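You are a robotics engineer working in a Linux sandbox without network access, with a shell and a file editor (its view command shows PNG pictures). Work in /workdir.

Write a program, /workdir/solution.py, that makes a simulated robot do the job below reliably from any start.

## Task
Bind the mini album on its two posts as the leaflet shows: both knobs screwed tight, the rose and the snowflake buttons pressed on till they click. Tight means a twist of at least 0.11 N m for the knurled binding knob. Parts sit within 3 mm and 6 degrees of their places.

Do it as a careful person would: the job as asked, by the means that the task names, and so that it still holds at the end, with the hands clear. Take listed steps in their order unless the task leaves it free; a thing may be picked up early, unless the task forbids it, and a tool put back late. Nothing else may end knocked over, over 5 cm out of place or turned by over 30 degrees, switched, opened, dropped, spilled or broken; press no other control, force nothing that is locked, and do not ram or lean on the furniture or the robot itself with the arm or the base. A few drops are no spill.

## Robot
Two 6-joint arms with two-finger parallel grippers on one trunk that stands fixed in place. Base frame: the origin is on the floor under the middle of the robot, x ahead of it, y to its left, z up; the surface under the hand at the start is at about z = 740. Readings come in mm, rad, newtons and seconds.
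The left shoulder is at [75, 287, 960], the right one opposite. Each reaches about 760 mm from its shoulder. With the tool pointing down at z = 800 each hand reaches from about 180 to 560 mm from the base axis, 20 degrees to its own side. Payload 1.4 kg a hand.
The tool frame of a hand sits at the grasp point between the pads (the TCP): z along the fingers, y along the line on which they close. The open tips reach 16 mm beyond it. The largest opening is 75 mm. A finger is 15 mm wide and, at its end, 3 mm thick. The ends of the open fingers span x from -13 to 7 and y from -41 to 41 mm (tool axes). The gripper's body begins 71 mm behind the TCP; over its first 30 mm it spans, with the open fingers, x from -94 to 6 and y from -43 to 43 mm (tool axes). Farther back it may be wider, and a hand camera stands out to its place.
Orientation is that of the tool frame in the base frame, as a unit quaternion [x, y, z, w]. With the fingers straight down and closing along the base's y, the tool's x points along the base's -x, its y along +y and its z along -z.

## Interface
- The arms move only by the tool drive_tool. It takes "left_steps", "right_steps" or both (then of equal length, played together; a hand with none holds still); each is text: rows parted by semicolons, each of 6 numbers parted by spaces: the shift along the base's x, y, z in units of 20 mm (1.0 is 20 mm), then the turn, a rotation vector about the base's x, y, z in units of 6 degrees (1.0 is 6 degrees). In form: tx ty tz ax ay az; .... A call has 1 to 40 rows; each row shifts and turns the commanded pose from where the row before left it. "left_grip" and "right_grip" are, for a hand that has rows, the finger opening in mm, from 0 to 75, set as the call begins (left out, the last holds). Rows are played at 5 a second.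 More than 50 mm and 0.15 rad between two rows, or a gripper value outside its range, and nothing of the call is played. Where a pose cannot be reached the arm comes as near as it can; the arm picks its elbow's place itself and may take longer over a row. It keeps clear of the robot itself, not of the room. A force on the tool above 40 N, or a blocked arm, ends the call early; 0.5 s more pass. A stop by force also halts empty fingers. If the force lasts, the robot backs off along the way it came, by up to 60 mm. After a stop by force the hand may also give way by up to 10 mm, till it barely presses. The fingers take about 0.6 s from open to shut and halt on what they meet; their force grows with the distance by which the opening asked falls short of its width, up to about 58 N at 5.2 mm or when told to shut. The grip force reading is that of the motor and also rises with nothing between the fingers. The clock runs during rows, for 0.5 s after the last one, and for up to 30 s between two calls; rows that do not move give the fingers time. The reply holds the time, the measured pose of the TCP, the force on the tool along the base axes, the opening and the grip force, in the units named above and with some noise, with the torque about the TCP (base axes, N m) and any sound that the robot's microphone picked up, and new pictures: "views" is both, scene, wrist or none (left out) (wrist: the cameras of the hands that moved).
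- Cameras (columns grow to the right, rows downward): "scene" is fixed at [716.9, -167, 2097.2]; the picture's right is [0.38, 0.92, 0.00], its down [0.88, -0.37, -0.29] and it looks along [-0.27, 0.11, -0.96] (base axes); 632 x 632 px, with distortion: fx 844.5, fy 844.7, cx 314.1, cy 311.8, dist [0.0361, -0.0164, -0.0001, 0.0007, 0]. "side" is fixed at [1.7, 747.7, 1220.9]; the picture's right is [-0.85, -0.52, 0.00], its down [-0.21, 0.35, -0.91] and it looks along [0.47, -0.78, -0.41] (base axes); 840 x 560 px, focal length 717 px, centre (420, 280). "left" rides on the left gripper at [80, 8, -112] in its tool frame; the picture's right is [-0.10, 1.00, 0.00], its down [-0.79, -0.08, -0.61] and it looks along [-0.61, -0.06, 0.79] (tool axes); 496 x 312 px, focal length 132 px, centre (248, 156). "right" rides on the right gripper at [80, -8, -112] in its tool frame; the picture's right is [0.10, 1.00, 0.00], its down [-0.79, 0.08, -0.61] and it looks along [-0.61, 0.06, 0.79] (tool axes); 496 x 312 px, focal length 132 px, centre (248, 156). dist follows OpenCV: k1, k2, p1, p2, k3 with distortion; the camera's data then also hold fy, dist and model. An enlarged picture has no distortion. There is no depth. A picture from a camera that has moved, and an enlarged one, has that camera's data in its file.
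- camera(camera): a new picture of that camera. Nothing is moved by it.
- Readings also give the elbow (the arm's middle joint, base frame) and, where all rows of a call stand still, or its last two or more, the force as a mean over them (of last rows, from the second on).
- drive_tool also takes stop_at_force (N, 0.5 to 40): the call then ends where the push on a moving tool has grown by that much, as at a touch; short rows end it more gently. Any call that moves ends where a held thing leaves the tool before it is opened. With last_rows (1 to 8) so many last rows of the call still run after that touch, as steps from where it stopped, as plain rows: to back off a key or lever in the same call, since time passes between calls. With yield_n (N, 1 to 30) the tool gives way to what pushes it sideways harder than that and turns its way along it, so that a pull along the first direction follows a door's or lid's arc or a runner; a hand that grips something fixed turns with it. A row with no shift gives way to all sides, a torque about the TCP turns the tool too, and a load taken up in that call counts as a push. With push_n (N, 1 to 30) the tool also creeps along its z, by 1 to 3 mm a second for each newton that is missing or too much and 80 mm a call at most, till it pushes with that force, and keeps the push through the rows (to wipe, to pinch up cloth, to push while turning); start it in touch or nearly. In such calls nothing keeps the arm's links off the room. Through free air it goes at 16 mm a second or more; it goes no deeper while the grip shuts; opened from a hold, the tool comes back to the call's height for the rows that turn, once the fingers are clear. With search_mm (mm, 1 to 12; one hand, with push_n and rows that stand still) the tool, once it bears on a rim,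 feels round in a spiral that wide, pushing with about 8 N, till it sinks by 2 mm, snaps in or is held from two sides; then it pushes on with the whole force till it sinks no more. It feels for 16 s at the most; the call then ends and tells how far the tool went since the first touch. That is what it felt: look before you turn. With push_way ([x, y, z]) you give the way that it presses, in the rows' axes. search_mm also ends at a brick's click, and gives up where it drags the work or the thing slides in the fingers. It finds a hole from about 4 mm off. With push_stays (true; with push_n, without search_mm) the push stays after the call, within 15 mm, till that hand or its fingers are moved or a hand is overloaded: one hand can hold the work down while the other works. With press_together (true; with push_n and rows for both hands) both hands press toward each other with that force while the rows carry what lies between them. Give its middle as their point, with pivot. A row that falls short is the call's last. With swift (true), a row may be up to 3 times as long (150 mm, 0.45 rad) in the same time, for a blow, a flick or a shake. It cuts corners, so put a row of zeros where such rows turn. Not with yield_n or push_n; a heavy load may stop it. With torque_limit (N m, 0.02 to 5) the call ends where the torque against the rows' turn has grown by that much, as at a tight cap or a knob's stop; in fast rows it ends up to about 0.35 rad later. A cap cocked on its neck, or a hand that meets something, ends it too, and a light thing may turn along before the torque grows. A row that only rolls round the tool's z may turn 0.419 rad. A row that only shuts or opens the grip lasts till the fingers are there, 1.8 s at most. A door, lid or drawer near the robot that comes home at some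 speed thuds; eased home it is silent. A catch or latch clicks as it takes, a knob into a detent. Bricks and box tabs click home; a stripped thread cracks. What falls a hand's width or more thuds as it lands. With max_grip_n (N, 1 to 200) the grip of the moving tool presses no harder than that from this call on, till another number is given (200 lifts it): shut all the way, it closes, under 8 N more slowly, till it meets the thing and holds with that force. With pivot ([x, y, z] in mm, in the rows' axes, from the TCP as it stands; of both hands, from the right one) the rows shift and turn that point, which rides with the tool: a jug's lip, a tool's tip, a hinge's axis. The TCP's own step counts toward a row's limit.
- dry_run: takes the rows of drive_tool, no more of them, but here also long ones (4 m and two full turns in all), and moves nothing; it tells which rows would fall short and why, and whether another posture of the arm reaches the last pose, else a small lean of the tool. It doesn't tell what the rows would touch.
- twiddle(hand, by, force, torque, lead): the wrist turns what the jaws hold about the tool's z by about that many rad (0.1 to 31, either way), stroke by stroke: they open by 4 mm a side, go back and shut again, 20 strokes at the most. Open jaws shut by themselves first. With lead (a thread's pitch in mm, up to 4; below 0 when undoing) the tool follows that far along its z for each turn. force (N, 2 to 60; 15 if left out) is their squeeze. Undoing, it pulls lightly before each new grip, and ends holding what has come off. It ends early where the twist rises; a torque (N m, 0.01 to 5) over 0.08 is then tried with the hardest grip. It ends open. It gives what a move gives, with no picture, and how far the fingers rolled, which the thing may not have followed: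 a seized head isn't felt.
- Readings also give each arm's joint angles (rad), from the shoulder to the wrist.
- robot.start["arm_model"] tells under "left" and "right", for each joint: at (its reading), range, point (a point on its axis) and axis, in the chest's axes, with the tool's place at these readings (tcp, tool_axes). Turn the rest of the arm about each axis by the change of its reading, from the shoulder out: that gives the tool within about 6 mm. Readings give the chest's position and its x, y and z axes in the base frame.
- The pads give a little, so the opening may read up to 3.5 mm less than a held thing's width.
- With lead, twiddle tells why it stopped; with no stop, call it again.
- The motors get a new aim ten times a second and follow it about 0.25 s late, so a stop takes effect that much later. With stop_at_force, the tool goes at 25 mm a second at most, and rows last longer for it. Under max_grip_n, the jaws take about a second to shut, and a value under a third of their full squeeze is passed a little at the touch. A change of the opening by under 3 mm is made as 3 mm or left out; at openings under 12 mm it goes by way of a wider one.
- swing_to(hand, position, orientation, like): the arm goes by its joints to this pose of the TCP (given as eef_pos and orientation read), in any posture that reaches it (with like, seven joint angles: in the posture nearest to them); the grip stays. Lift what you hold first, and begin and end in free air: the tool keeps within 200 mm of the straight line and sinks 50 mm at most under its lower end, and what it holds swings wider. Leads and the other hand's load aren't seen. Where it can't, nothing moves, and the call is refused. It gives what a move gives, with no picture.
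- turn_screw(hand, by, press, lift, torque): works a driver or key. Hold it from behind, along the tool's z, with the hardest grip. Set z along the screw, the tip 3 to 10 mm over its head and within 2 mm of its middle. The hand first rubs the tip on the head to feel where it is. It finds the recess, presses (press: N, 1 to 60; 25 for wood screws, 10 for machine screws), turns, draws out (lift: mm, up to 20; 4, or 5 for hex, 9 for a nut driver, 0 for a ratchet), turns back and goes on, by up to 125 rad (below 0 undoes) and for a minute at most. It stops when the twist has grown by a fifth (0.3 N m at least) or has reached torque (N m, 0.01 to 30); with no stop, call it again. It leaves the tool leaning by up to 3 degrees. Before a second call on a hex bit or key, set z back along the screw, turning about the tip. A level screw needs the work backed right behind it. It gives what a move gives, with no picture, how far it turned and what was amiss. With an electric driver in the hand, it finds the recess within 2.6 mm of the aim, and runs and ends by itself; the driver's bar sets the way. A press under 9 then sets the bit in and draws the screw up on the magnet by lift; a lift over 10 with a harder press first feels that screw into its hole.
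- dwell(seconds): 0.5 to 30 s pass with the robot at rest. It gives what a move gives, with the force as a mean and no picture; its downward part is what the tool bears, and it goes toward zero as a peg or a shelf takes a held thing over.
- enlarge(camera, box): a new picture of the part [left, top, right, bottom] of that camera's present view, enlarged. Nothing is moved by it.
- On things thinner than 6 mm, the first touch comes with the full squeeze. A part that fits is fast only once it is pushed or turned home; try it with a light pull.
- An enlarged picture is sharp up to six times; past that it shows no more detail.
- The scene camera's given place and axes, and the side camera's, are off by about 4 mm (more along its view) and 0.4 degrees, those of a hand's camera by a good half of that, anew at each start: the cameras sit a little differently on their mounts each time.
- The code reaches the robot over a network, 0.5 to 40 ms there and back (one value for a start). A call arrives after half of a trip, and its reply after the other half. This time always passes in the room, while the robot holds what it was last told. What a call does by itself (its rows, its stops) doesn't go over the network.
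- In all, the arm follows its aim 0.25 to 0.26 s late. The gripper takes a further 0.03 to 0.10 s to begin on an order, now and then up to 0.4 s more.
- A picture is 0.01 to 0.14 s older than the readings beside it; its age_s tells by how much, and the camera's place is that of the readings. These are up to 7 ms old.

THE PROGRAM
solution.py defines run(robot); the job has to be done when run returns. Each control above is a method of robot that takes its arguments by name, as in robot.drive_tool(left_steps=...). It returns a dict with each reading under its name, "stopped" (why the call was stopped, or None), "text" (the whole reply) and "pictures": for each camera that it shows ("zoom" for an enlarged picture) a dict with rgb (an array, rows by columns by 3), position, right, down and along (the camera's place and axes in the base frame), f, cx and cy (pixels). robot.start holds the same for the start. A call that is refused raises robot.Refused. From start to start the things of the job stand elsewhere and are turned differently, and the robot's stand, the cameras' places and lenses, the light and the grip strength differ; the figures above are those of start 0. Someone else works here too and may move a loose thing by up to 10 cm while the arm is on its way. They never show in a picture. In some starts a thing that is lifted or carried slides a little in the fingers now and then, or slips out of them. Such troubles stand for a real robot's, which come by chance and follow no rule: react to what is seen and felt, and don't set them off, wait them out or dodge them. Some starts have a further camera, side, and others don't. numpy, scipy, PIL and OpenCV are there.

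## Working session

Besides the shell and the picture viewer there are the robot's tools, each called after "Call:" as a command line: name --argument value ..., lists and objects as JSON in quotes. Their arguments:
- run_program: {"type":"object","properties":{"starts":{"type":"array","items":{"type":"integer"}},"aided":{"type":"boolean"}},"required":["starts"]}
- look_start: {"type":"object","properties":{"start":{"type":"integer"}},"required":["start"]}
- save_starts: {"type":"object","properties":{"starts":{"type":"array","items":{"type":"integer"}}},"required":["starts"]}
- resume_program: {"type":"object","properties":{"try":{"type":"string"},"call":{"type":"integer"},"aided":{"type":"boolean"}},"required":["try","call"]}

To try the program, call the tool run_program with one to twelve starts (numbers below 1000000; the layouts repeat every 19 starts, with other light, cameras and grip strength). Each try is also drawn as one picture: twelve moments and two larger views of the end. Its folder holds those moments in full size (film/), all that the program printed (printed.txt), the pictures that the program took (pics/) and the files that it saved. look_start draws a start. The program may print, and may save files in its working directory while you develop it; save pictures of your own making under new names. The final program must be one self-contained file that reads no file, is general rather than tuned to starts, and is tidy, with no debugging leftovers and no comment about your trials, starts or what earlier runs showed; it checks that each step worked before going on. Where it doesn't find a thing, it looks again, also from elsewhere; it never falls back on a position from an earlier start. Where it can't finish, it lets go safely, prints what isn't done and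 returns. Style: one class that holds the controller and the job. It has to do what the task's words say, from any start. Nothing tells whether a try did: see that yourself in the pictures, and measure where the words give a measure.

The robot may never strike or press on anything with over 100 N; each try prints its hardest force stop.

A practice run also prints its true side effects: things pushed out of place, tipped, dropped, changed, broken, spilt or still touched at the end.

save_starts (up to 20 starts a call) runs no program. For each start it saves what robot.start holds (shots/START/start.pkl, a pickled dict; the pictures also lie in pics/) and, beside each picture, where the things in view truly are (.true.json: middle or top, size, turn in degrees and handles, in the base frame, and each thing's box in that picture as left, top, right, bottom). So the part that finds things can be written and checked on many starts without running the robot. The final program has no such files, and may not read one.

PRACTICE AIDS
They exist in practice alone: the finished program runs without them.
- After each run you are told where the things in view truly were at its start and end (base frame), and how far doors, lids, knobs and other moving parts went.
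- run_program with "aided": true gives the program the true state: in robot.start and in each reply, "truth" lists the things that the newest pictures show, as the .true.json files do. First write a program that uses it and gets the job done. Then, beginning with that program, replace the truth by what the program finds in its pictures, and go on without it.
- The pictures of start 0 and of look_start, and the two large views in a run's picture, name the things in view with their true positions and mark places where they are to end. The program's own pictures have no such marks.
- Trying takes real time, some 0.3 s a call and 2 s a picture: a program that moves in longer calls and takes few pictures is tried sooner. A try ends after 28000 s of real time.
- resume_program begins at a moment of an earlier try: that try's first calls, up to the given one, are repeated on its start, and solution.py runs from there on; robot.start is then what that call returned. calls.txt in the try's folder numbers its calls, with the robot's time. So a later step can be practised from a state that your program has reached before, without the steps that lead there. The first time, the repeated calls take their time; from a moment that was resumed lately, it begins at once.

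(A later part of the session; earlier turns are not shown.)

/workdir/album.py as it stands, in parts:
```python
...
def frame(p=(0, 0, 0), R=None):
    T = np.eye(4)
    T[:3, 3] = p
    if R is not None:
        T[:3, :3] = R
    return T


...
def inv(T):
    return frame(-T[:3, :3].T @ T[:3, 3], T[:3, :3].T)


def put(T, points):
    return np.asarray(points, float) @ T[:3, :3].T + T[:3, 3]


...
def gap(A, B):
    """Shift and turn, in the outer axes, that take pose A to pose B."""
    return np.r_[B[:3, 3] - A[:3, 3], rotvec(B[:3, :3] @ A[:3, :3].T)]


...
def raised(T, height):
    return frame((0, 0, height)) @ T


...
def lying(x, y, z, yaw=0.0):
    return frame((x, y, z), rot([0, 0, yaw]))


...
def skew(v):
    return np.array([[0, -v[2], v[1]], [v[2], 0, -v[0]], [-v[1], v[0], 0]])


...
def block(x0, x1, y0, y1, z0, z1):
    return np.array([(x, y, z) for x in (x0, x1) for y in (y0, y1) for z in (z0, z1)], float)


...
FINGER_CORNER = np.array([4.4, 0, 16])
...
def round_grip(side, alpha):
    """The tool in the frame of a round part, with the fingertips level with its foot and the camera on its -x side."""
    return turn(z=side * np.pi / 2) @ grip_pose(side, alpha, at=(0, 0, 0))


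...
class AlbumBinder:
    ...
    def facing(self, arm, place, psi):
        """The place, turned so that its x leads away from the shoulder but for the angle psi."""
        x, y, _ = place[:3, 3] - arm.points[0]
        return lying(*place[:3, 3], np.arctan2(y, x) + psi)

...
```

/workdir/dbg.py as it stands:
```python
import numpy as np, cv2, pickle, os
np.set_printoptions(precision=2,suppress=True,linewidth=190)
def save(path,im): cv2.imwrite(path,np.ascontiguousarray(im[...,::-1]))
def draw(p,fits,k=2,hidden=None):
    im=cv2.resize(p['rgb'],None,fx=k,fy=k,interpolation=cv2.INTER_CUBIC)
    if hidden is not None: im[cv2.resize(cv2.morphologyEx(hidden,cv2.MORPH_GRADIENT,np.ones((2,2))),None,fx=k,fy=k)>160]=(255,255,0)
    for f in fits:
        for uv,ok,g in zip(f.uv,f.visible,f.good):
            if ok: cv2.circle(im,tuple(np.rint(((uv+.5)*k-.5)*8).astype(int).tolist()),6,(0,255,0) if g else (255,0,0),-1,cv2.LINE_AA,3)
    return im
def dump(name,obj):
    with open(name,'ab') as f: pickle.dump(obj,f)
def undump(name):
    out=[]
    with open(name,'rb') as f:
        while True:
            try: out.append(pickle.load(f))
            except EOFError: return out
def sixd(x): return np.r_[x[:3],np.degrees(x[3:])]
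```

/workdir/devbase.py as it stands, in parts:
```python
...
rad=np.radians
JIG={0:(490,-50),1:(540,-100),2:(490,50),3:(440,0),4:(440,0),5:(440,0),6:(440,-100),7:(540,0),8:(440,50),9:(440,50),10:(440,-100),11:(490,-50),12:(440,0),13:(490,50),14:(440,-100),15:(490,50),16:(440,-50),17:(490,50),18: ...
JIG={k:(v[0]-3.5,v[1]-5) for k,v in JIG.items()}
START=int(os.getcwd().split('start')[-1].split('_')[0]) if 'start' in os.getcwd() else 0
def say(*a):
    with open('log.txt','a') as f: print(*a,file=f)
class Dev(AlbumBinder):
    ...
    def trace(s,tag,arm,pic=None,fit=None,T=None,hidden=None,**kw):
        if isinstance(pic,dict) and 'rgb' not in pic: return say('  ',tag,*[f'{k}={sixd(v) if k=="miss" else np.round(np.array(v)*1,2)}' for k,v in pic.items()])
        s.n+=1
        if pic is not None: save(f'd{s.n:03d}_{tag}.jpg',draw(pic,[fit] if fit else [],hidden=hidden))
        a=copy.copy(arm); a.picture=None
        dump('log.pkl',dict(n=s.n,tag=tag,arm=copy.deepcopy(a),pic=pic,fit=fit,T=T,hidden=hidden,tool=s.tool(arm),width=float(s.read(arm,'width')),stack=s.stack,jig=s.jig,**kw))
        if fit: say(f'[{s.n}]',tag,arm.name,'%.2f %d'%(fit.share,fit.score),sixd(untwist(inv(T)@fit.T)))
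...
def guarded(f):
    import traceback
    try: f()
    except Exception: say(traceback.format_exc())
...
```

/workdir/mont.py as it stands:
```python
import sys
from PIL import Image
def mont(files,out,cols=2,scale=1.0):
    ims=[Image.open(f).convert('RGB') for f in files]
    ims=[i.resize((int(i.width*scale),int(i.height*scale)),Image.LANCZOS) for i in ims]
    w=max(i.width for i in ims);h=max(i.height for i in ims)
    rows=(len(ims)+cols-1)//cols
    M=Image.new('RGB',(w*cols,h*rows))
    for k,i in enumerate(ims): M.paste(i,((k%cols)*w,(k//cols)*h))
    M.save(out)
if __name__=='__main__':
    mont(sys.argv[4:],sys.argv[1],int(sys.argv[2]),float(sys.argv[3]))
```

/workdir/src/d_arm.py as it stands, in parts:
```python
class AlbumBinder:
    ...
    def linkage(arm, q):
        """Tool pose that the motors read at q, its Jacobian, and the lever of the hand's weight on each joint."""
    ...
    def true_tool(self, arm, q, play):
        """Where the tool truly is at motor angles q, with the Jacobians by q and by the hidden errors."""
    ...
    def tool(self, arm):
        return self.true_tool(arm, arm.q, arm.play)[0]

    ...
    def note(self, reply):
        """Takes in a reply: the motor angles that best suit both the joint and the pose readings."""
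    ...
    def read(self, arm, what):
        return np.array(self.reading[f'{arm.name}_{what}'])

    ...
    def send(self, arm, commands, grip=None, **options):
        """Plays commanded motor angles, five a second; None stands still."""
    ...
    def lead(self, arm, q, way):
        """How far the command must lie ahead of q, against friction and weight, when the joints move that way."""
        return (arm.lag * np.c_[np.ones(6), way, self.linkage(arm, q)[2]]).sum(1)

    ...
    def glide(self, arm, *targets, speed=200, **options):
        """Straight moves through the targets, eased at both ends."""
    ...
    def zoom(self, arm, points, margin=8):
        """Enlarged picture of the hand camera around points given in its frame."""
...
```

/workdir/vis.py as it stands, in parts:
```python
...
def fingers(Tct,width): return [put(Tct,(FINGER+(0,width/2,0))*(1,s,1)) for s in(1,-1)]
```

Call:
resume_program --try "020_start0" --call 489

```text
start 0: the program ran to its end; ended at 1000 s after 39 calls; force stops 0; side effects: none; picture: runs/022_start0/film.png
truly, at the start (base frame, mm): purple album page middle [407.0, 263.0, 755.0], turned -84.0 degrees; spacer strip middle [403.0, -206.0, 754.0], turned -110.0 degrees; teal album page middle [500.0, 128.0, 755.0], turned -89.0 degrees; spacer strip middle [446.0, -223.0, 754.0], turned -113.0 degrees; white album page middle [328.0, 116.0, 755.0], turned -85.0 degrees; spacer strip middle [489.0, -240.0, 754.0], turned -111.0 degrees; red album page middle [493.0, 270.0, 755.0], turned -87.0 degrees; spacer strip middle [532.0, -256.0, 754.0], turned -109.0 degrees; green album page middle [322.0, 256.0, 755.0], turned -83.0 degrees; spacer strip middle [574.0, -273.0, 754.0], turned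 -112.0 degrees; album front cover middle [417.0, 122.0, 756.0], turned -88.0 degrees; knurled binding knob middle [327.0, -149.0, 747.0], turned -83.0 degrees; knurled binding knob middle [343.0, -311.0, 747.0], turned -51.0 degrees; paper rose middle [405.0, -123.0, 747.0], turned -93.0 degrees; snowflake button middle [616.0, -42.0, 744.0], turned -57.0 degrees; snowflake button middle [399.0, -69.0, 744.0], turned -17.0 degrees
truly, at the end (base frame, mm): purple album page middle [486.0, -55.0, 758.0], turned -90.0 degrees; spacer strip middle [506.0, -54.0, 784.0], turned -90.0 degrees; teal album page middle [486.0, -54.0, 764.0], turned -90.0 degrees; spacer strip middle [507.0, -54.0, 778.0], turned -90.0 degrees; white album page middle [486.0, -54.0, 771.0], turned -90.0 degrees; spacer strip middle [506.0, -54.0, 772.0], turned -90.0 degrees; red album page middle [486.0, -54.0, 777.0], turned -90.0 degrees; green album page middle [486.0, -55.0, 783.0], turned -90.0 degrees; album front cover middle [490.0, -54.0, 790.0], turned -90.0 degrees; knurled binding knob middle [506.0, -91.0, 796.0], turned -166.0 degrees; knurled binding knob middle [343.0, -311.0, 747.0], turned -51.0 degrees; paper rose middle [405.0, -123.0, 747.0], turned -93.0 degrees; snowflake button middle [616.0, -42.0, 744.0], turned -57.0 degrees; snowflake button middle [399.0, -69.0, 744.0], turned -17.0 degrees; album back cover middle [486.0, -55.0, 774.0], turned -90.0 degrees; yellow ink bottle middle [355.0, 350.0, 769.0], turned -90.0 degrees
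```

```bash
cd /workdir; cat runs/022_start0/log.txt; tail -2 runs/022_start0/calls.txt;  ls -l --time-style=full-iso runs/022_start0/d*.jpg | cut -c30-; python mont.py tmp/m.jpg 4 0.5 $(ls runs/022_start0/d*.jpg | head -20)
```

```text
back t=857.5 105 err [-0.87 -0.71 -1.59 -0.14  0.11 60.26] lag [-0.17  0.73 -7.23  3.33 -1.34  4.13] F [-1.3 -0.3  0.4] M [ 0.01 -0.03  0.  ] w 31.8 0.0 []
turn (32, 0.08) t=865.6 -120 err [  0.44  -1.26  -2.2   -0.03  -0.04 -59.81] lag [ 2.38  0.01 -8.67 10.59  0.13  6.09] F [-4.4 -2.3  0. ] M [ 0.   -0.07  0.04] w 16.8 28.7 []
back t=869.0 120 err [-0.99 -0.5  -1.63 -0.05  0.03 59.83] lag [ -0.21   4.31 -14.08   9.63  -1.16  -2.59] F [-2.  -0.6  0.2] M [-0.04  0.03  0.  ] w 31.8 0.0 []
turn (32, 0.08) t=877.7 -120 err [  0.65  -1.25  -1.86  -0.12   0.21 -60.03] lag [ 3.49 -6.48  5.11 -1.34  2.34  2.8 ] F [-3.7 -2.9 -0.6] M [ 0.05 -0.06  0.03] w 16.8 28.3 []
back t=881.2 120 err [-2.7  -1.29 -1.4   0.05  0.28 60.14] lag [  0.37   7.2  -18.48   5.3    0.61   2.52] F [-3.  -1.4  0.5] M [-0.03 -0.04 -0.04] w 31.8 0.1 []
turn (32, 0.08) t=890.0 -120 err [ -0.24  -0.88  -1.91   0.15   0.05 -59.85] lag [  2.16   5.07 -16.01  14.56   2.84   4.61] F [-3.2 -0.7  0.5] M [-0.02 -0.03  0.01] w 17.2 27.0 []
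back t=893.5 120 err [-1.64  0.03 -1.59  0.    0.1  60.09] lag [ -1.14   3.29 -12.44   6.94  -0.11   0.21] F [-1.4 -0.7  0. ] M [-0.01  0.02 -0.03] w 32.2 0.1 []
turn (32, 0.08) t=900.8 -120 err [  0.4   -1.08  -1.97   0.1    0.12 -60.26] lag [ 3.13 -1.74 -4.59  6.    2.22 -1.96] F [-2.8 -2.5  0.8] M [ 0.07 -0.03  0.04] w 16.8 28.2 []
back t=904.2 120 err [-2.61 -1.05 -1.59 -0.01  0.48 60.17] lag [-0.4   1.51 -8.44 -1.5  -0.6   2.36] F [-0.5 -1.   0.3] M [-0.02 -0.01 -0.03] w 31.8 0.2 []
turn (32, 0.08) t=912.5 -120 err [ -0.38  -0.92  -2.33   0.14   0.02 -59.85] lag [  1.95   5.47 -18.53  16.79   2.36   4.49] F [-2.8 -1.7  0.4] M [-0.04 -0.04  0.06] w 16.9 28.6 []
back t=915.7 120 err [-3.11 -0.58 -1.94 -0.05  0.42 60.12] lag [ -1.62   4.26 -15.15   3.77  -1.36   0.43] F [-3.7 -0.9 -0.4] M [ 0.03 -0.04 -0.04] w 31.9 0.1 []
turn (32, 0.08) t=924.3 -120 err [  0.28  -0.98  -1.97   0.02  -0.15 -60.03] lag [  1.25   1.32 -10.43  11.46  -1.77   1.12] F [-2.7 -2.8 -0.4] M [ 0.12 -0.01  0.04] w 17.2 27.6 []
back t=927.8 120 err [-3.19  0.11 -1.42  0.2   0.39 60.2 ] lag [ -1.39   3.53 -11.8    1.16   2.2    1.26] F [ 1.2  0.2 -0.6] M [-0.03  0.02  0.  ] w 32.2 0.0 []
turn (32, 0.08) t=936.0 -120 err [  0.58  -1.41  -2.39   0.1   -0.22 -59.99] lag [  2.2    3.55 -15.95  17.03  -1.79   2.82] F [-1.6 -1.3 -0.1] M [0.03 0.01 0.05] w 16.8 28.3 []
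back t=939.5 120 err [-1.35 -1.85 -2.3   0.01  0.32 59.98] lag [ 1.79  0.3  -8.99  2.85 -0.16  1.64] F [ 0.1  0.8 -0.3] M [-0.01  0.03 -0.02] w 31.8 0.1 []
turn (32, 0.08) t=942.0 -13 err [-0.56 -1.71 -2.89 -0.32  0.06 46.99] lag [ -4.41 -20.36  26.34 -22.85  -4.71  -6.76] F [-0.6 -0.6 -0.4] M [-0.04  0.01 -0.04] w 17.0 28.0 ['stopped in row 5 (right hand): the torque grew by the amount asked; the commanded pose is now the measured one']
back t=943.8 14 err [-1.38  2.85  0.99  0.36  0.42 60.66] lag [ -2.19  -9.27  23.32 -22.25   5.01   5.65] F [-5.6 -2.4 -0.4] M [ 0.   -0.04 -0.03] w 32.0 0.0 []
[119] knob right 0.39 8 [-0.04  0.04 -1.09 -0.   -0.   -0.  ]
turn (32, 0.08) t=945.9 -2 err [-0.45  2.7   1.1   0.36 -0.48 58.47] lag [ -4.41 -19.26  25.61 -21.69  -6.02  -7.93] F [-3.  -1.  -1.1] M [-0.04 -0.03 -0.05] w 16.6 27.0 ['stopped in row 4 (right hand): the torque grew by the amount asked; the commanded pose is now the measured one']
back t=947.6 2 err [-0.16  2.14  1.97  0.14  0.57 60.3 ] lag [ -1.79 -15.31  37.86 -31.47   0.98   1.26] F [-3.  -1.5  0.9] M [ 0.01 -0.03  0.02] w 31.4 0.0 []
[120] knob right 0.36 9 [-0.03  0.4  -0.74 -0.   -0.   -0.  ]
turn (200, 0.12) t=949.3 -2 err [-0.81  1.53  2.37  0.1   0.19 58.42] lag [ -4.41 -19.25  25.61 -20.52  -6.02  -8.2 ] F [-2.5  0.1 -1.3] M [-0.08 -0.02 -0.07] w 16.3 58.1 ['stopped in row 4 (right hand): the torque grew by the amount asked; the commanded pose is now the measured one']
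back t=950.9 2 err [-0.96  0.76  0.64 -0.2   0.46 60.64] lag [ -1.98  -7.74  18.62 -20.49  -3.02   7.17] F [-1.4 -0.3 -0.5] M [-0.02  0.02 -0.03] w 32.3 0.1 []
[121] knob right 0.43 9 [-0.02  0.8  -1.02 -0.   -0.   -0.  ]
turn (200, 0.2) t=956.8 -32 err [ 0.66  0.01  0.05  0.23  0.06 28.98] lag [ -4.41 -19.29  25.64 -20.44  -6.02  -9.7 ] F [ 1.1 -1.4  0.7] M [-0.1   0.02  0.  ] w 16.3 57.9 ['stopped in row 14 (right hand): the torque grew by the amount asked; the commanded pose is now the measured one']
back t=959.0 31 err [ 1.09 -0.32  2.92  0.26 -0.06 59.93] lag [  3.09  -1.    12.87 -11.14   3.69   0.9 ] F [-0.8  0.8 -0.3] M [ 0.    0.03 -0.05] w 32.3 0.0 []
[122] knob right 0.57 11 [-0.04  0.18 -0.82 -0.   -0.   -0.  ]
turn (200, 0.3) t=964.3 -26 err [ 1.02 -0.16  2.05  0.12 -0.04 33.69] lag [ -4.41 -19.17  24.9  -19.22  -6.98  -9.89] F [-1.9  0.3 -1.7] M [-0.03 -0.01 -0.03] w 16.3 58.2 ['stopped in row 13 (right hand): the torque grew by the amount asked; the commanded pose is now the measured one']
back t=966.3 27 err [-0.09 -0.23  1.    0.26  0.22 60.28] lag [  1.88  -4.46  12.89 -13.63   3.88   5.3 ] F [-3.3 -1.2 -0.6] M [ 0.01 -0.03 -0.03] w 32.3 0.1 []
[123] knob right 0.40 9 [-0.03 -0.55 -1.01 -0.   -0.   -0.  ]
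turn (200, 0.45) t=973.9 -53 err [ 3.18  0.96  0.34 -0.24 -0.59  6.92] lag [ -4.41 -18.64  24.17 -17.96  -7.99 -10.99] F [0.2 0.1 0. ] M [-0.03  0.02  0.  ] w 16.4 57.7 ['stopped in row 20 (right hand): the torque grew by the amount asked; the commanded pose is now the measured one']
back t=976.5 53 err [ 0.15 -0.28  0.87 -0.12  0.13 59.83] lag [-0.2  -1.03  5.6  -5.23 -2.15 -2.46] F [-3.2  0.  -0.2] M [-0.03 -0.02 -0.03] w 32.4 0.1 []
[124] knob right 0.44 8 [-0.08 -0.1  -0.56 -0.   -0.   -0.  ]
turn (200, 0.7) t=985.5 -105 err [ 14.34  -0.19   5.08   1.06  -2.52 -45.52] lag [ -4.37 -18.45  23.79 -17.39  -7.42 -10.48] F [ 0.7 -0.9  0.6] M [ 0.03 -0.01  0.04] w 0.0 39.6 ['stopped in row 33 (right hand): the held thing left the tool; the commanded pose is now the measured one']
back t=988.7 105 err [ 0.88 -1.08  1.43  0.18  0.3  59.88] lag [  2.89  -7.06  20.31 -17.73   1.98   1.  ] F [-3.  -1.  -0.8] M [-0.05  0.01 -0.02] w 32.0 0.1 []
[125] knob right 0.44 9 [-0.05  0.46 -0.58 -0.   -0.   -0.  ]
turn (200, 2) t=996.2 -107 err [ 13.96  -0.08   6.06   1.37  -2.89 -46.98] lag [ -4.99 -17.63  23.05 -16.17  -7.93 -10.69] F [ 0.3 -1.5  0.1] M [-0.01 -0.02  0.03] w 0.0 44.1 ['stopped in row 33 (right hand): the held thing left the tool; the commanded pose is now the measured one']
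527 998.6 s drive_tool
528 1000.4 s drive_tool
70 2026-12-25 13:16:34.397186360 +0000 runs/022_start0/d119_knob.jpg
15 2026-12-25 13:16:45.787513478 +0000 runs/022_start0/d120_knob.jpg
38 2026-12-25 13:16:56.591513850 +0000 runs/022_start0/d121_knob.jpg
57 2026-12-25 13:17:28.823514961 +0000 runs/022_start0/d122_knob.jpg
39 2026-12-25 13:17:55.547515882 +0000 runs/022_start0/d123_knob.jpg
13 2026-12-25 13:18:35.603610556 +0000 runs/022_start0/d124_knob.jpg
00 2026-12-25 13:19:21.523518845 +0000 runs/022_start0/d125_knob.jpg
```

View /workdir/tmp/m.jpg

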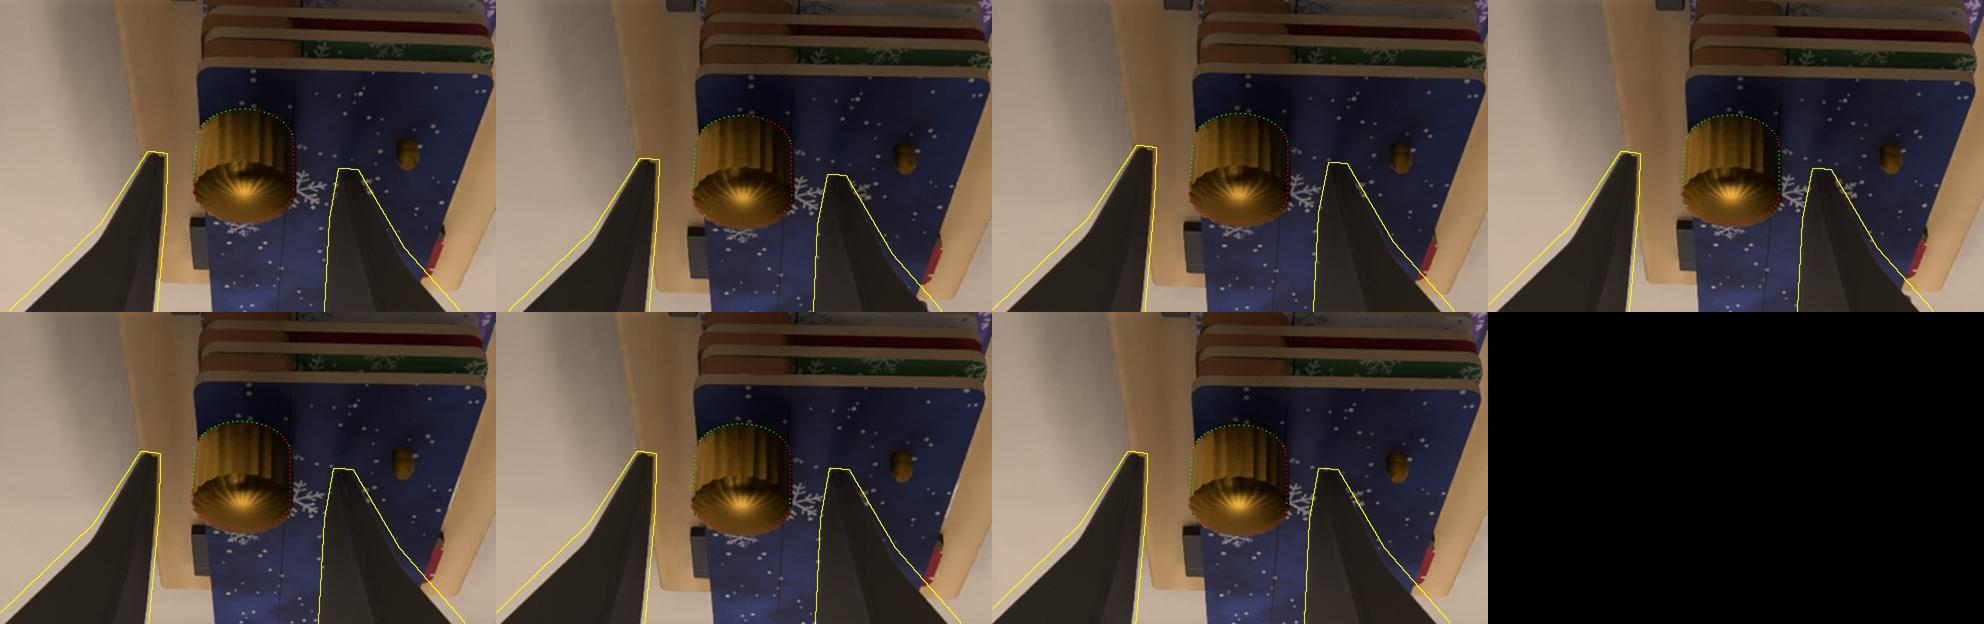

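```bash
cd /workdir
cat > solution.py <<'E'
import sys; sys.path.insert(0,'/workdir')
from devbase import *
K=np.array([80,80,80,10,10,10.])
class X(Dev):
    def job(s):
        a=s.right; s.jig=lying(*JIG[START],752); place={0:(340,-230),7:(400,-160),2:(370,-120)}[START]
        G=s.facing(a,lying(*place,740),0)@round_grip(-1,rad(25)); tip=frame(FINGER_CORNER)
        s.glide(a,raised(G,70),grip=0); s.glide(a,raised(G,25))
        for h in range(18,-40,-6):
            s.glide(a,raised(G,h),speed=40,free=False)
            if (s.tool(a)-G)[2,3]>h+4: break
        q0=a.q.copy(); T0=s.tool(a)@tip; a.way=np.zeros(6); base=q0+s.lead(a,q0,a.way)
        T,J,_=s.true_tool(a,q0,a.play); J[:3]-=skew(T[:3,:3]@FINGER_CORNER)@J[3:]
        last=np.zeros(3)
        for F in [(0,0,-3),(0,0,-8),(0,0,-14),(0,0,-20),(0,0,-26),(4,0,-26),(-4,0,-26),(0,4,-26),(0,-4,-26),(0,0,-20),(0,0,-12),(0,0,-4)]:
            F=np.array(F,float); cm=[base+J[:3].T@(last+(F-last)*t)/1000/K for t in (.25,.5,.75,1)]; last=F
            st=s.send(a,cm+[None]*4)
            M=np.mean([s.note(s.robot.dwell(seconds=.5))[a.name+'_moment'] for _ in range(3)],0)
            say(F,'read',s.read(a,'mean force'),M,'move',sixd(gap(T0,s.tool(a)@tip)),'dq',(a.q-q0)*1e3,st)
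            dump('press.pkl',dict(F=F,Fr=s.read(a,'mean force'),M=M,q=a.q.copy(),cmd=cm[-1],J=s.linkage(a,a.q)[1],base=base,q0=q0))
            if F[2]==-26 and not F[:2].any() or F[2]==-3: s.trace('p',a,s.zoom(a,put(inv(a.mount),block(-30,30,-30,30,0,30))))
        s.send(a,[base]*2); s.glide(a,raised(G,60))
def run(robot): guarded(X(robot).job)
E
```

```text
(no output)
```

Call:
run_program --starts '[0,7,2]'

```text
start 0: the program ran to its end; ended at 76 s after 60 calls; force stops 1, the hardest at 43 N; side effects: none; picture: runs/023_start0/film.png
truly, at the start (base frame, mm): purple album page middle [407.0, 263.0, 755.0], turned -84.0 degrees; spacer strip middle [403.0, -206.0, 754.0], turned -110.0 degrees; teal album page middle [500.0, 128.0, 755.0], turned -89.0 degrees; spacer strip middle [446.0, -223.0, 754.0], turned -113.0 degrees; white album page middle [328.0, 116.0, 755.0], turned -85.0 degrees; spacer strip middle [489.0, -240.0, 754.0], turned -111.0 degrees; red album page middle [493.0, 270.0, 755.0], turned -87.0 degrees; spacer strip middle [532.0, -256.0, 754.0], turned -109.0 degrees; green album page middle [322.0, 256.0, 755.0], turned -83.0 degrees; spacer strip middle [574.0, -273.0, 754.0], turned -112.0 degrees; album front cover middle [417.0, 122.0, 756.0], turned -88.0 degrees; knurled binding knob middle [327.0, -149.0, 747.0], turned -83.0 degrees; knurled binding knob middle [343.0, -311.0, 747.0], turned -51.0 degrees; paper rose middle [405.0, -123.0, 747.0], turned -93.0 degrees; snowflake button middle [616.0, -42.0, 744.0], turned -57.0 degrees; snowflake button middle [399.0, -69.0, 744.0], turned -17.0 degrees
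truly, at the end (base frame, mm): purple album page middle [407.0, 263.0, 755.0], turned -84.0 degrees; spacer strip middle [403.0, -206.0, 754.0], turned -110.0 degrees; teal album page middle [500.0, 128.0, 755.0], turned -89.0 degrees; spacer strip middle [446.0, -223.0, 754.0], turned -113.0 degrees; white album page middle [328.0, 116.0, 755.0], turned -85.0 degrees; spacer strip middle [489.0, -240.0, 754.0], turned -111.0 degrees; red album page middle [493.0, 270.0, 755.0], turned -87.0 degrees; spacer strip middle [532.0, -256.0, 754.0], turned -109.0 degrees; green album page middle [322.0, 256.0, 755.0], turned -83.0 degrees; spacer strip middle [574.0, -273.0, 754.0], turned -112.0 degrees; album front cover middle [417.0, 122.0, 756.0], turned -88.0 degrees; knurled binding knob middle [327.0, -149.0, 747.0], turned -83.0 degrees; knurled binding knob middle [343.0, -311.0, 747.0], turned -51.0 degrees; paper rose middle [405.0, -123.0, 747.0], turned -93.0 degrees; snowflake button middle [616.0, -42.0, 744.0], turned -57.0 degrees; snowflake button middle [399.0, -69.0, 744.0], turned -17.0 degrees

start 7: the program ran to its end; ended at 76 s after 58 calls; force stops 0; side effects: none; picture: runs/023_start7/film.png
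truly, at the start (base frame, mm): purple album page middle [515.0, 284.0, 755.0], turned -90.0 degrees; spacer strip middle [468.0, -201.0, 754.0], turned -84.0 degrees; teal album page middle [621.0, 144.0, 755.0], turned -97.0 degrees; spacer strip middle [514.0, -196.0, 754.0], turned -87.0 degrees; white album page middle [450.0, 156.0, 755.0], turned -93.0 degrees; spacer strip middle [559.0, -192.0, 754.0], turned -85.0 degrees; red album page middle [601.0, 281.0, 755.0], turned -93.0 degrees; spacer strip middle [605.0, -188.0, 754.0], turned -83.0 degrees; green album page middle [429.0, 288.0, 755.0], turned -89.0 degrees; spacer strip middle [651.0, -183.0, 754.0], turned -86.0 degrees; album front cover middle [539.0, 150.0, 756.0], turned -96.0 degrees; knurled binding knob middle [458.0, -75.0, 747.0], turned -177.0 degrees; knurled binding knob middle [342.0, -112.0, 747.0], turned -44.0 degrees; paper rose middle [348.0, 13.0, 747.0], turned -111.0 degrees; snowflake button middle [400.0, 50.0, 744.0], turned 124.0 degrees; snowflake button middle [394.0, -240.0, 744.0], turned 173.0 degrees
truly, at the end (base frame, mm): purple album page middle [515.0, 284.0, 755.0], turned -90.0 degrees; spacer strip middle [468.0, -201.0, 754.0], turned -84.0 degrees; teal album page middle [621.0, 144.0, 755.0], turned -97.0 degrees; spacer strip middle [514.0, -196.0, 754.0], turned -87.0 degrees; white album page middle [450.0, 156.0, 755.0], turned -93.0 degrees; spacer strip middle [559.0, -192.0, 754.0], turned -85.0 degrees; red album page middle [601.0, 281.0, 755.0], turned -93.0 degrees; spacer strip middle [605.0, -188.0, 754.0], turned -83.0 degrees; green album page middle [429.0, 288.0, 755.0], turned -89.0 degrees; spacer strip middle [651.0, -183.0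, 754.0], turned -86.0 degrees; album front cover middle [539.0, 150.0, 756.0], turned -96.0 degrees; knurled binding knob middle [458.0, -75.0, 747.0], turned -177.0 degrees; knurled binding knob middle [342.0, -112.0, 747.0], turned -44.0 degrees; paper rose middle [348.0, 13.0, 747.0], turned -111.0 degrees; snowflake button middle [400.0, 50.0, 744.0], turned 124.0 degrees; snowflake button middle [394.0, -240.0, 744.0], turned 173.0 degrees

start 2: the program ran to its end; ended at 79 s after 58 calls; force stops 1, the hardest at 40 N; side effects: none; picture: runs/023_start2/film.png
truly, at the start (base frame, mm): purple album page middle [491.0, 361.0, 755.0], turned -87.0 degrees; spacer strip middle [375.0, -120.0, 754.0], turned -85.0 degrees; teal album page middle [480.0, 225.0, 755.0], turned -86.0 degrees; spacer strip middle [421.0, -117.0, 754.0], turned -88.0 degrees; white album page middle [310.0, 203.0, 755.0], turned -82.0 degrees; spacer strip middle [467.0, -114.0, 754.0], turned -86.0 degrees; red album page middle [577.0, 363.0, 755.0], turned -90.0 degrees; spacer strip middle [513.0, -111.0, 754.0], turned -84.0 degrees; green album page middle [405.0, 359.0, 755.0], turned -86.0 degrees; spacer strip middle [559.0, -108.0, 754.0], turned -87.0 degrees; album front cover middle [398.0, 214.0, 756.0], turned -85.0 degrees; knurled binding knob middle [337.0, 78.0, 747.0], turned 76.0 degrees; knurled binding knob middle [371.0, -261.0, 747.0], turned 156.0 degrees; paper rose middle [316.0, -210.0, 747.0], turned 98.0 degrees; snowflake button middle [452.0, -245.0, 744.0], turned 10.0 degrees; snowflake button middle [631.0, -195.0, 744.0], turned -98.0 degrees
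truly, at the end (base frame, mm): purple album page middle [491.0, 361.0, 755.0], turned -87.0 degrees; spacer strip middle [383.0, -117.0, 754.0], turned -86.0 degrees; teal album page middle [480.0, 225.0, 755.0], turned -86.0 degrees; spacer strip middle [425.0, -115.0, 754.0], turned -88.0 degrees; white album page middle [310.0, 203.0, 755.0], turned -82.0 degrees; spacer strip middle [471.0, -112.0, 754.0], turned -86.0 degrees; red album page middle [577.0, 363.0, 755.0], turned -90.0 degrees; spacer strip middle [517.0, -109.0, 754.0], turned -84.0 degrees; green album page middle [405.0, 359.0, 755.0], turned -86.0 degrees; spacer strip middle [563.0, -106.0, 754.0], turned -88.0 degrees; album front cover middle [398.0, 214.0, 756.0], turned -85.0 degrees; knurled binding knob middle [337.0, 78.0, 747.0], turned 76.0 degrees; knurled binding knob middle [371.0, -261.0, 747.0], turned 156.0 degrees; paper rose middle [316.0, -210.0, 747.0], turned 98.0 degrees; snowflake button middle [452.0, -245.0, 744.0], turned 10.0 degrees; snowflake button middle [631.0, -195.0, 744.0], turned -98.0 degrees
```

```bash
cd /workdir; cat runs/023_start*/log.txt; cat > tmp/k.py <<'E'
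import sys,glob; sys.path.insert(0,'/workdir')
from devbase import *
for f in sorted(glob.glob('runs/023*/press.pkl')):
    L=undump(f); tau=np.array([e['J'][:3].T@e['Fr']/1000+e['J'][3:].T@e['M'] for e in L]); d=np.array([e['cmd']-e['q'] for e in L])
    print(f,[round(-np.polyfit(d[:,j],tau[:,j],1)[0],1) for j in range(6)], np.ptp(d,axis=0))
E
python tmp/k.py
```

```text
[ 0.  0. -3.] read [ 0.25 -0.02  0.21] [ 0.01 -0.02  0.  ] move [-0.61 -0.1  -0.03 -0.07  0.16  0.01] dq [ 0.5  -0.41 -1.2   4.86  0.55  0.14] None
[ 0.  0. -8.] read [-0.83 -0.4   5.77] [ 0.02 -0.07 -0.01] move [-1.46 -0.4  -0.25 -0.14  0.47 -0.  ] dq [ 0.16  0.3  -4.8  11.85  0.42 -0.02] None
[  0.   0. -14.] read [ 0.29  0.29 11.29] [-0.01 -0.03 -0.02] move [-1.98 -0.56 -0.37 -0.17  0.52  0.07] dq [-0.84 -0.15 -2.81 12.2   0.28 -1.37] None
[  0.   0. -20.] read [ 0.4   0.45 10.91] [-0.01 -0.02 -0.02] move [-1.98 -0.56 -0.37 -0.17  0.52  0.07] dq [-0.84 -0.15 -2.81 12.2   0.28 -1.37] None
[  0.   0. -26.] read [ 0.67  0.37 10.71] [ 0.   -0.06 -0.01] move [-1.98 -0.56 -0.37 -0.17  0.52  0.07] dq [-0.84 -0.15 -2.81 12.2   0.28 -1.37] None
[  4.   0. -26.] read [-7.93 -1.75 20.21] [ 0.06 -0.01 -0.01] move [-0.56 -0.58 -0.26 -0.19  0.25 -0.03] dq [ 1.98  1.17 -3.63  6.33  3.73 -0.39] None
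[ -4.   0. -26.] read [ 0.39 -0.44 11.07] [ 0.01 -0.04  0.01] move [-1.89 -0.76 -0.49 -0.2   0.51  0.03] dq [ 1.74 -0.23 -2.23 11.39  1.26 -1.19] None
[  0.   4. -26.] read [-12.74  -5.72  34.83] [-0.08  0.03  0.05] move [-0.82  0.63 -1.13  0.22  0.17 -0.1 ] dq [ 3.71  4.34  1.24 -3.66 -3.33  3.77] None
[  0.  -4. -26.] read [-10.01   1.5   27.85] [ 0.11 -0.   -0.08] move [-0.34 -2.01 -0.77 -0.59 -0.06  0.11] dq [ 0.37 -0.28  2.17 -2.56 10.85 -6.63] None
[  0.   0. -20.] read [-15.52  -2.71  35.08] [ 0.01 -0.01 -0.02] move [-0.11 -1.05 -1.29 -0.3  -0.04  0.04] dq [ 0.39  5.35  1.55 -6.26  4.53 -2.86] None
[  0.   0. -12.] read [-1.62 -0.4   2.59] [0.01 0.05 0.03] move [-2.12 -1.11 -0.52 -0.42  0.37  0.15] dq [ 3.46 -3.45  1.31  8.09  4.53 -3.36] stopped in row 3 (right hand): the force on the tool passed its limit at 43 N (the readings are from after the stop); the commanded pose is now the measured one
[ 0.  0. -4.] read [-3.99 -0.35  9.01] [-0.03 -0.07  0.02] move [-2.57 -0.99 -0.52 -0.24  0.5   0.11] dq [-1.99 -3.9   1.28 10.15  0.84 -2.67] None
[ 0.  0. -3.] read [ 0.2  -0.48  2.71] [ 0.03 -0.    0.02] move [ 0.3  -0.01  0.07 -0.05 -0.1  -0.02] dq [ 0.52  0.04  0.02 -1.1   1.92  0.04] None
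[ 0.  0. -8.] read [0.98 0.12 5.91] [ 0.   -0.03 -0.  ] move [-0.28 -1.09 -0.26 -0.26 -0.04  0.08] dq [-0.24 -0.47  1.76  0.64  3.02 -3.47] None
[  0.   0. -14.] read [ 0.35 -0.27 11.8 ] [ 0.01 -0.07 -0.01] move [-0.96 -2.13 -0.99 -0.47  0.01  0.05] dq [-1.54  0.15  4.24  0.1   5.85 -4.28] None
[  0.   0. -20.] read [-0.6  -0.29 17.83] [ 0.03 -0.12 -0.01] move [-2.41 -3.18 -1.58 -0.78  0.19  0.17] dq [-0.64 -0.24  6.28  4.43  7.91 -6.81] None
[  0.   0. -26.] read [-0.42 -0.77 22.77] [ 0.06 -0.18  0.  ] move [-5.68 -6.4  -4.94 -1.54  0.65  0.15] dq [ 1.53  5.48 12.26  6.43 15.2  -8.84] None
[  4.   0. -26.] read [-4.17 -1.54 23.31] [ 0.07 -0.1   0.01] move [ 0.1  -5.4  -3.12 -1.41 -0.59 -0.28] dq [  1.13   3.64   8.41 -11.83  26.32  -6.61] None
[ -4.   0. -26.] read [0.28 0.46 0.27] [ 0.03 -0.04 -0.01] move [-22.59 -12.17 -14.32  -2.6    3.89   0.39] dq [ 5.11 18.79 28.04 35.38  1.08 -3.06] stopped in row 7 (right hand): the force on the tool passed its limit at 40 N (the readings are from after the stop); the commanded pose is now the measured one
[  0.   4. -26.] read [-0.96 -3.82 22.1 ] [ 0.05 -0.19 -0.01] move [-26.   -14.07 -15.35  -3.06   4.69   0.59] dq [ 5.   20.14 27.05 51.22 -0.52 -6.65] None
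[  0.  -4. -26.] read [-1.18  3.65 23.33] [ 0.16 -0.18  0.01] move [-28.14 -19.36 -17.73  -4.27   5.19   0.36] dq [ -2.95  26.1   27.2   63.23  15.16 -11.06] None
[  0.   0. -20.] read [-0.26 -0.32 17.56] [ 0.04 -0.08  0.  ] move [-25.41 -15.54 -15.9   -3.45   4.96   0.39] dq [ 1.13 23.79 17.35 61.13  3.22 -7.03] None
[  0.   0. -12.] read [-0.18  0.3   7.84] [ 0.04 -0.02 -0.01] move [-24.17 -13.98 -15.35  -3.04   4.72   0.36] dq [ 1.08 23.01 17.28 54.1  -0.22 -4.73] None
[ 0.  0. -4.] read [ 0.67  0.5  -0.84] [ 0.01 -0.01 -0.  ] move [-23.1  -12.56 -14.84  -2.74   4.57   0.21] dq [ 2.85 23.03 15.36 51.12 -2.06 -0.72] None
[ 0.  0. -3.] read [ 0.94 -0.22  2.08] [0.   0.02 0.01] move [-0.15  0.07  0.41  0.03  0.03 -0.1 ] dq [ 0.16 -2.31 -0.06  2.13  0.17  2.25] None
[ 0.  0. -8.] read [1.66 0.35 6.07] [0.01 0.05 0.03] move [-0.69 -0.11 -0.25 -0.07  0.11 -0.05] dq [0.77 0.01 0.71 1.74 1.02 1.58] None
[  0.   0. -14.] read [ 1.69  0.39 11.  ] [0.02 0.03 0.  ] move [-2.16 -0.29 -1.26 -0.15  0.39  0.04] dq [ 1.52  1.91  1.63  4.51 -0.47  1.05] None
[  0.   0. -20.] read [ 1.72  0.68 17.23] [-0.    0.06  0.  ] move [-3.83 -1.28 -2.96 -0.34  0.84  0.01] dq [ 0.8   6.35  1.26  9.06 -0.42  0.88] None
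[  0.   0. -26.] read [ 2.52  0.93 21.08] [0.   0.04 0.01] move [-6.74 -2.05 -4.88 -0.48  1.3   0.03] dq [ 1.51  8.74  6.04 10.25 -1.02  1.56] None
[  4.   0. -26.] read [-1.6   0.48 22.24] [0.02 0.12 0.01] move [-2.98 -0.96 -3.2  -0.41  0.77  0.06] dq [-3.13  9.16 -4.16  8.55  2.43 -0.25] None
[ -4.   0. -26.] read [ 5.24  1.24 21.07] [-0.01 -0.06  0.02] move [-8.58 -0.36 -5.71 -0.43  1.78  0.34] dq [ 5.65 12.18  2.57 17.59 -5.97  2.13] None
[  0.   4. -26.] read [ 2.61 -2.8  20.87] [-0.06  0.03  0.03] move [-7.73  0.48 -5.04 -0.27  1.67  0.3 ] dq [ 5.99 10.85 -0.96 17.49 -7.33  3.88] None
[  0.  -4. -26.] read [ 3.6   4.68 20.55] [0.09 0.06 0.01] move [-7.9  -2.64 -5.64 -0.9   1.66  0.17] dq [-1.99 11.19  1.15 19.39  4.3  -1.07] None
[  0.   0. -20.] read [ 2.24  0.99 16.02] [-0.01  0.05  0.01] move [-6.03 -1.2  -4.24 -0.58  1.4   0.14] dq [ 0.42  7.64 -3.7  18.34 -0.91  0.99] None
[  0.   0. -12.] read [1.93 0.7  9.04] [ 0.02  0.04 -0.02] move [-3.29 -0.35 -2.42 -0.42  0.88  0.08] dq [ 0.19  4.49 -6.5  13.99  1.11  1.46] None
[ 0.  0. -4.] read [0.37 0.39 2.26] [-0.03 -0.01 -0.03] move [-1.61  0.36 -0.78 -0.24  0.41  0.19] dq [-1.82 -0.08 -4.67  8.73  0.53 -0.62] None
runs/023_start0/press.pkl [np.float64(57.2), np.float64(47.0), np.float64(24.9), np.float64(0.9), np.float64(8.1), np.float64(14.8)] [0.02 0.09 0.08 0.24 0.13 0.03]
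runs/023_start2/press.pkl [np.float64(70.5), np.float64(54.3), np.float64(47.1), np.float64(3.0), np.float64(8.1), np.float64(6.2)] [0.02 0.11 0.07 0.26 0.11 0.03]
runs/023_start7/press.pkl [np.float64(87.6), np.float64(78.8), np.float64(78.4), np.float64(10.1), np.float64(9.4), np.float64(11.1)] [0.03 0.09 0.08 0.23 0.12 0.03]
```

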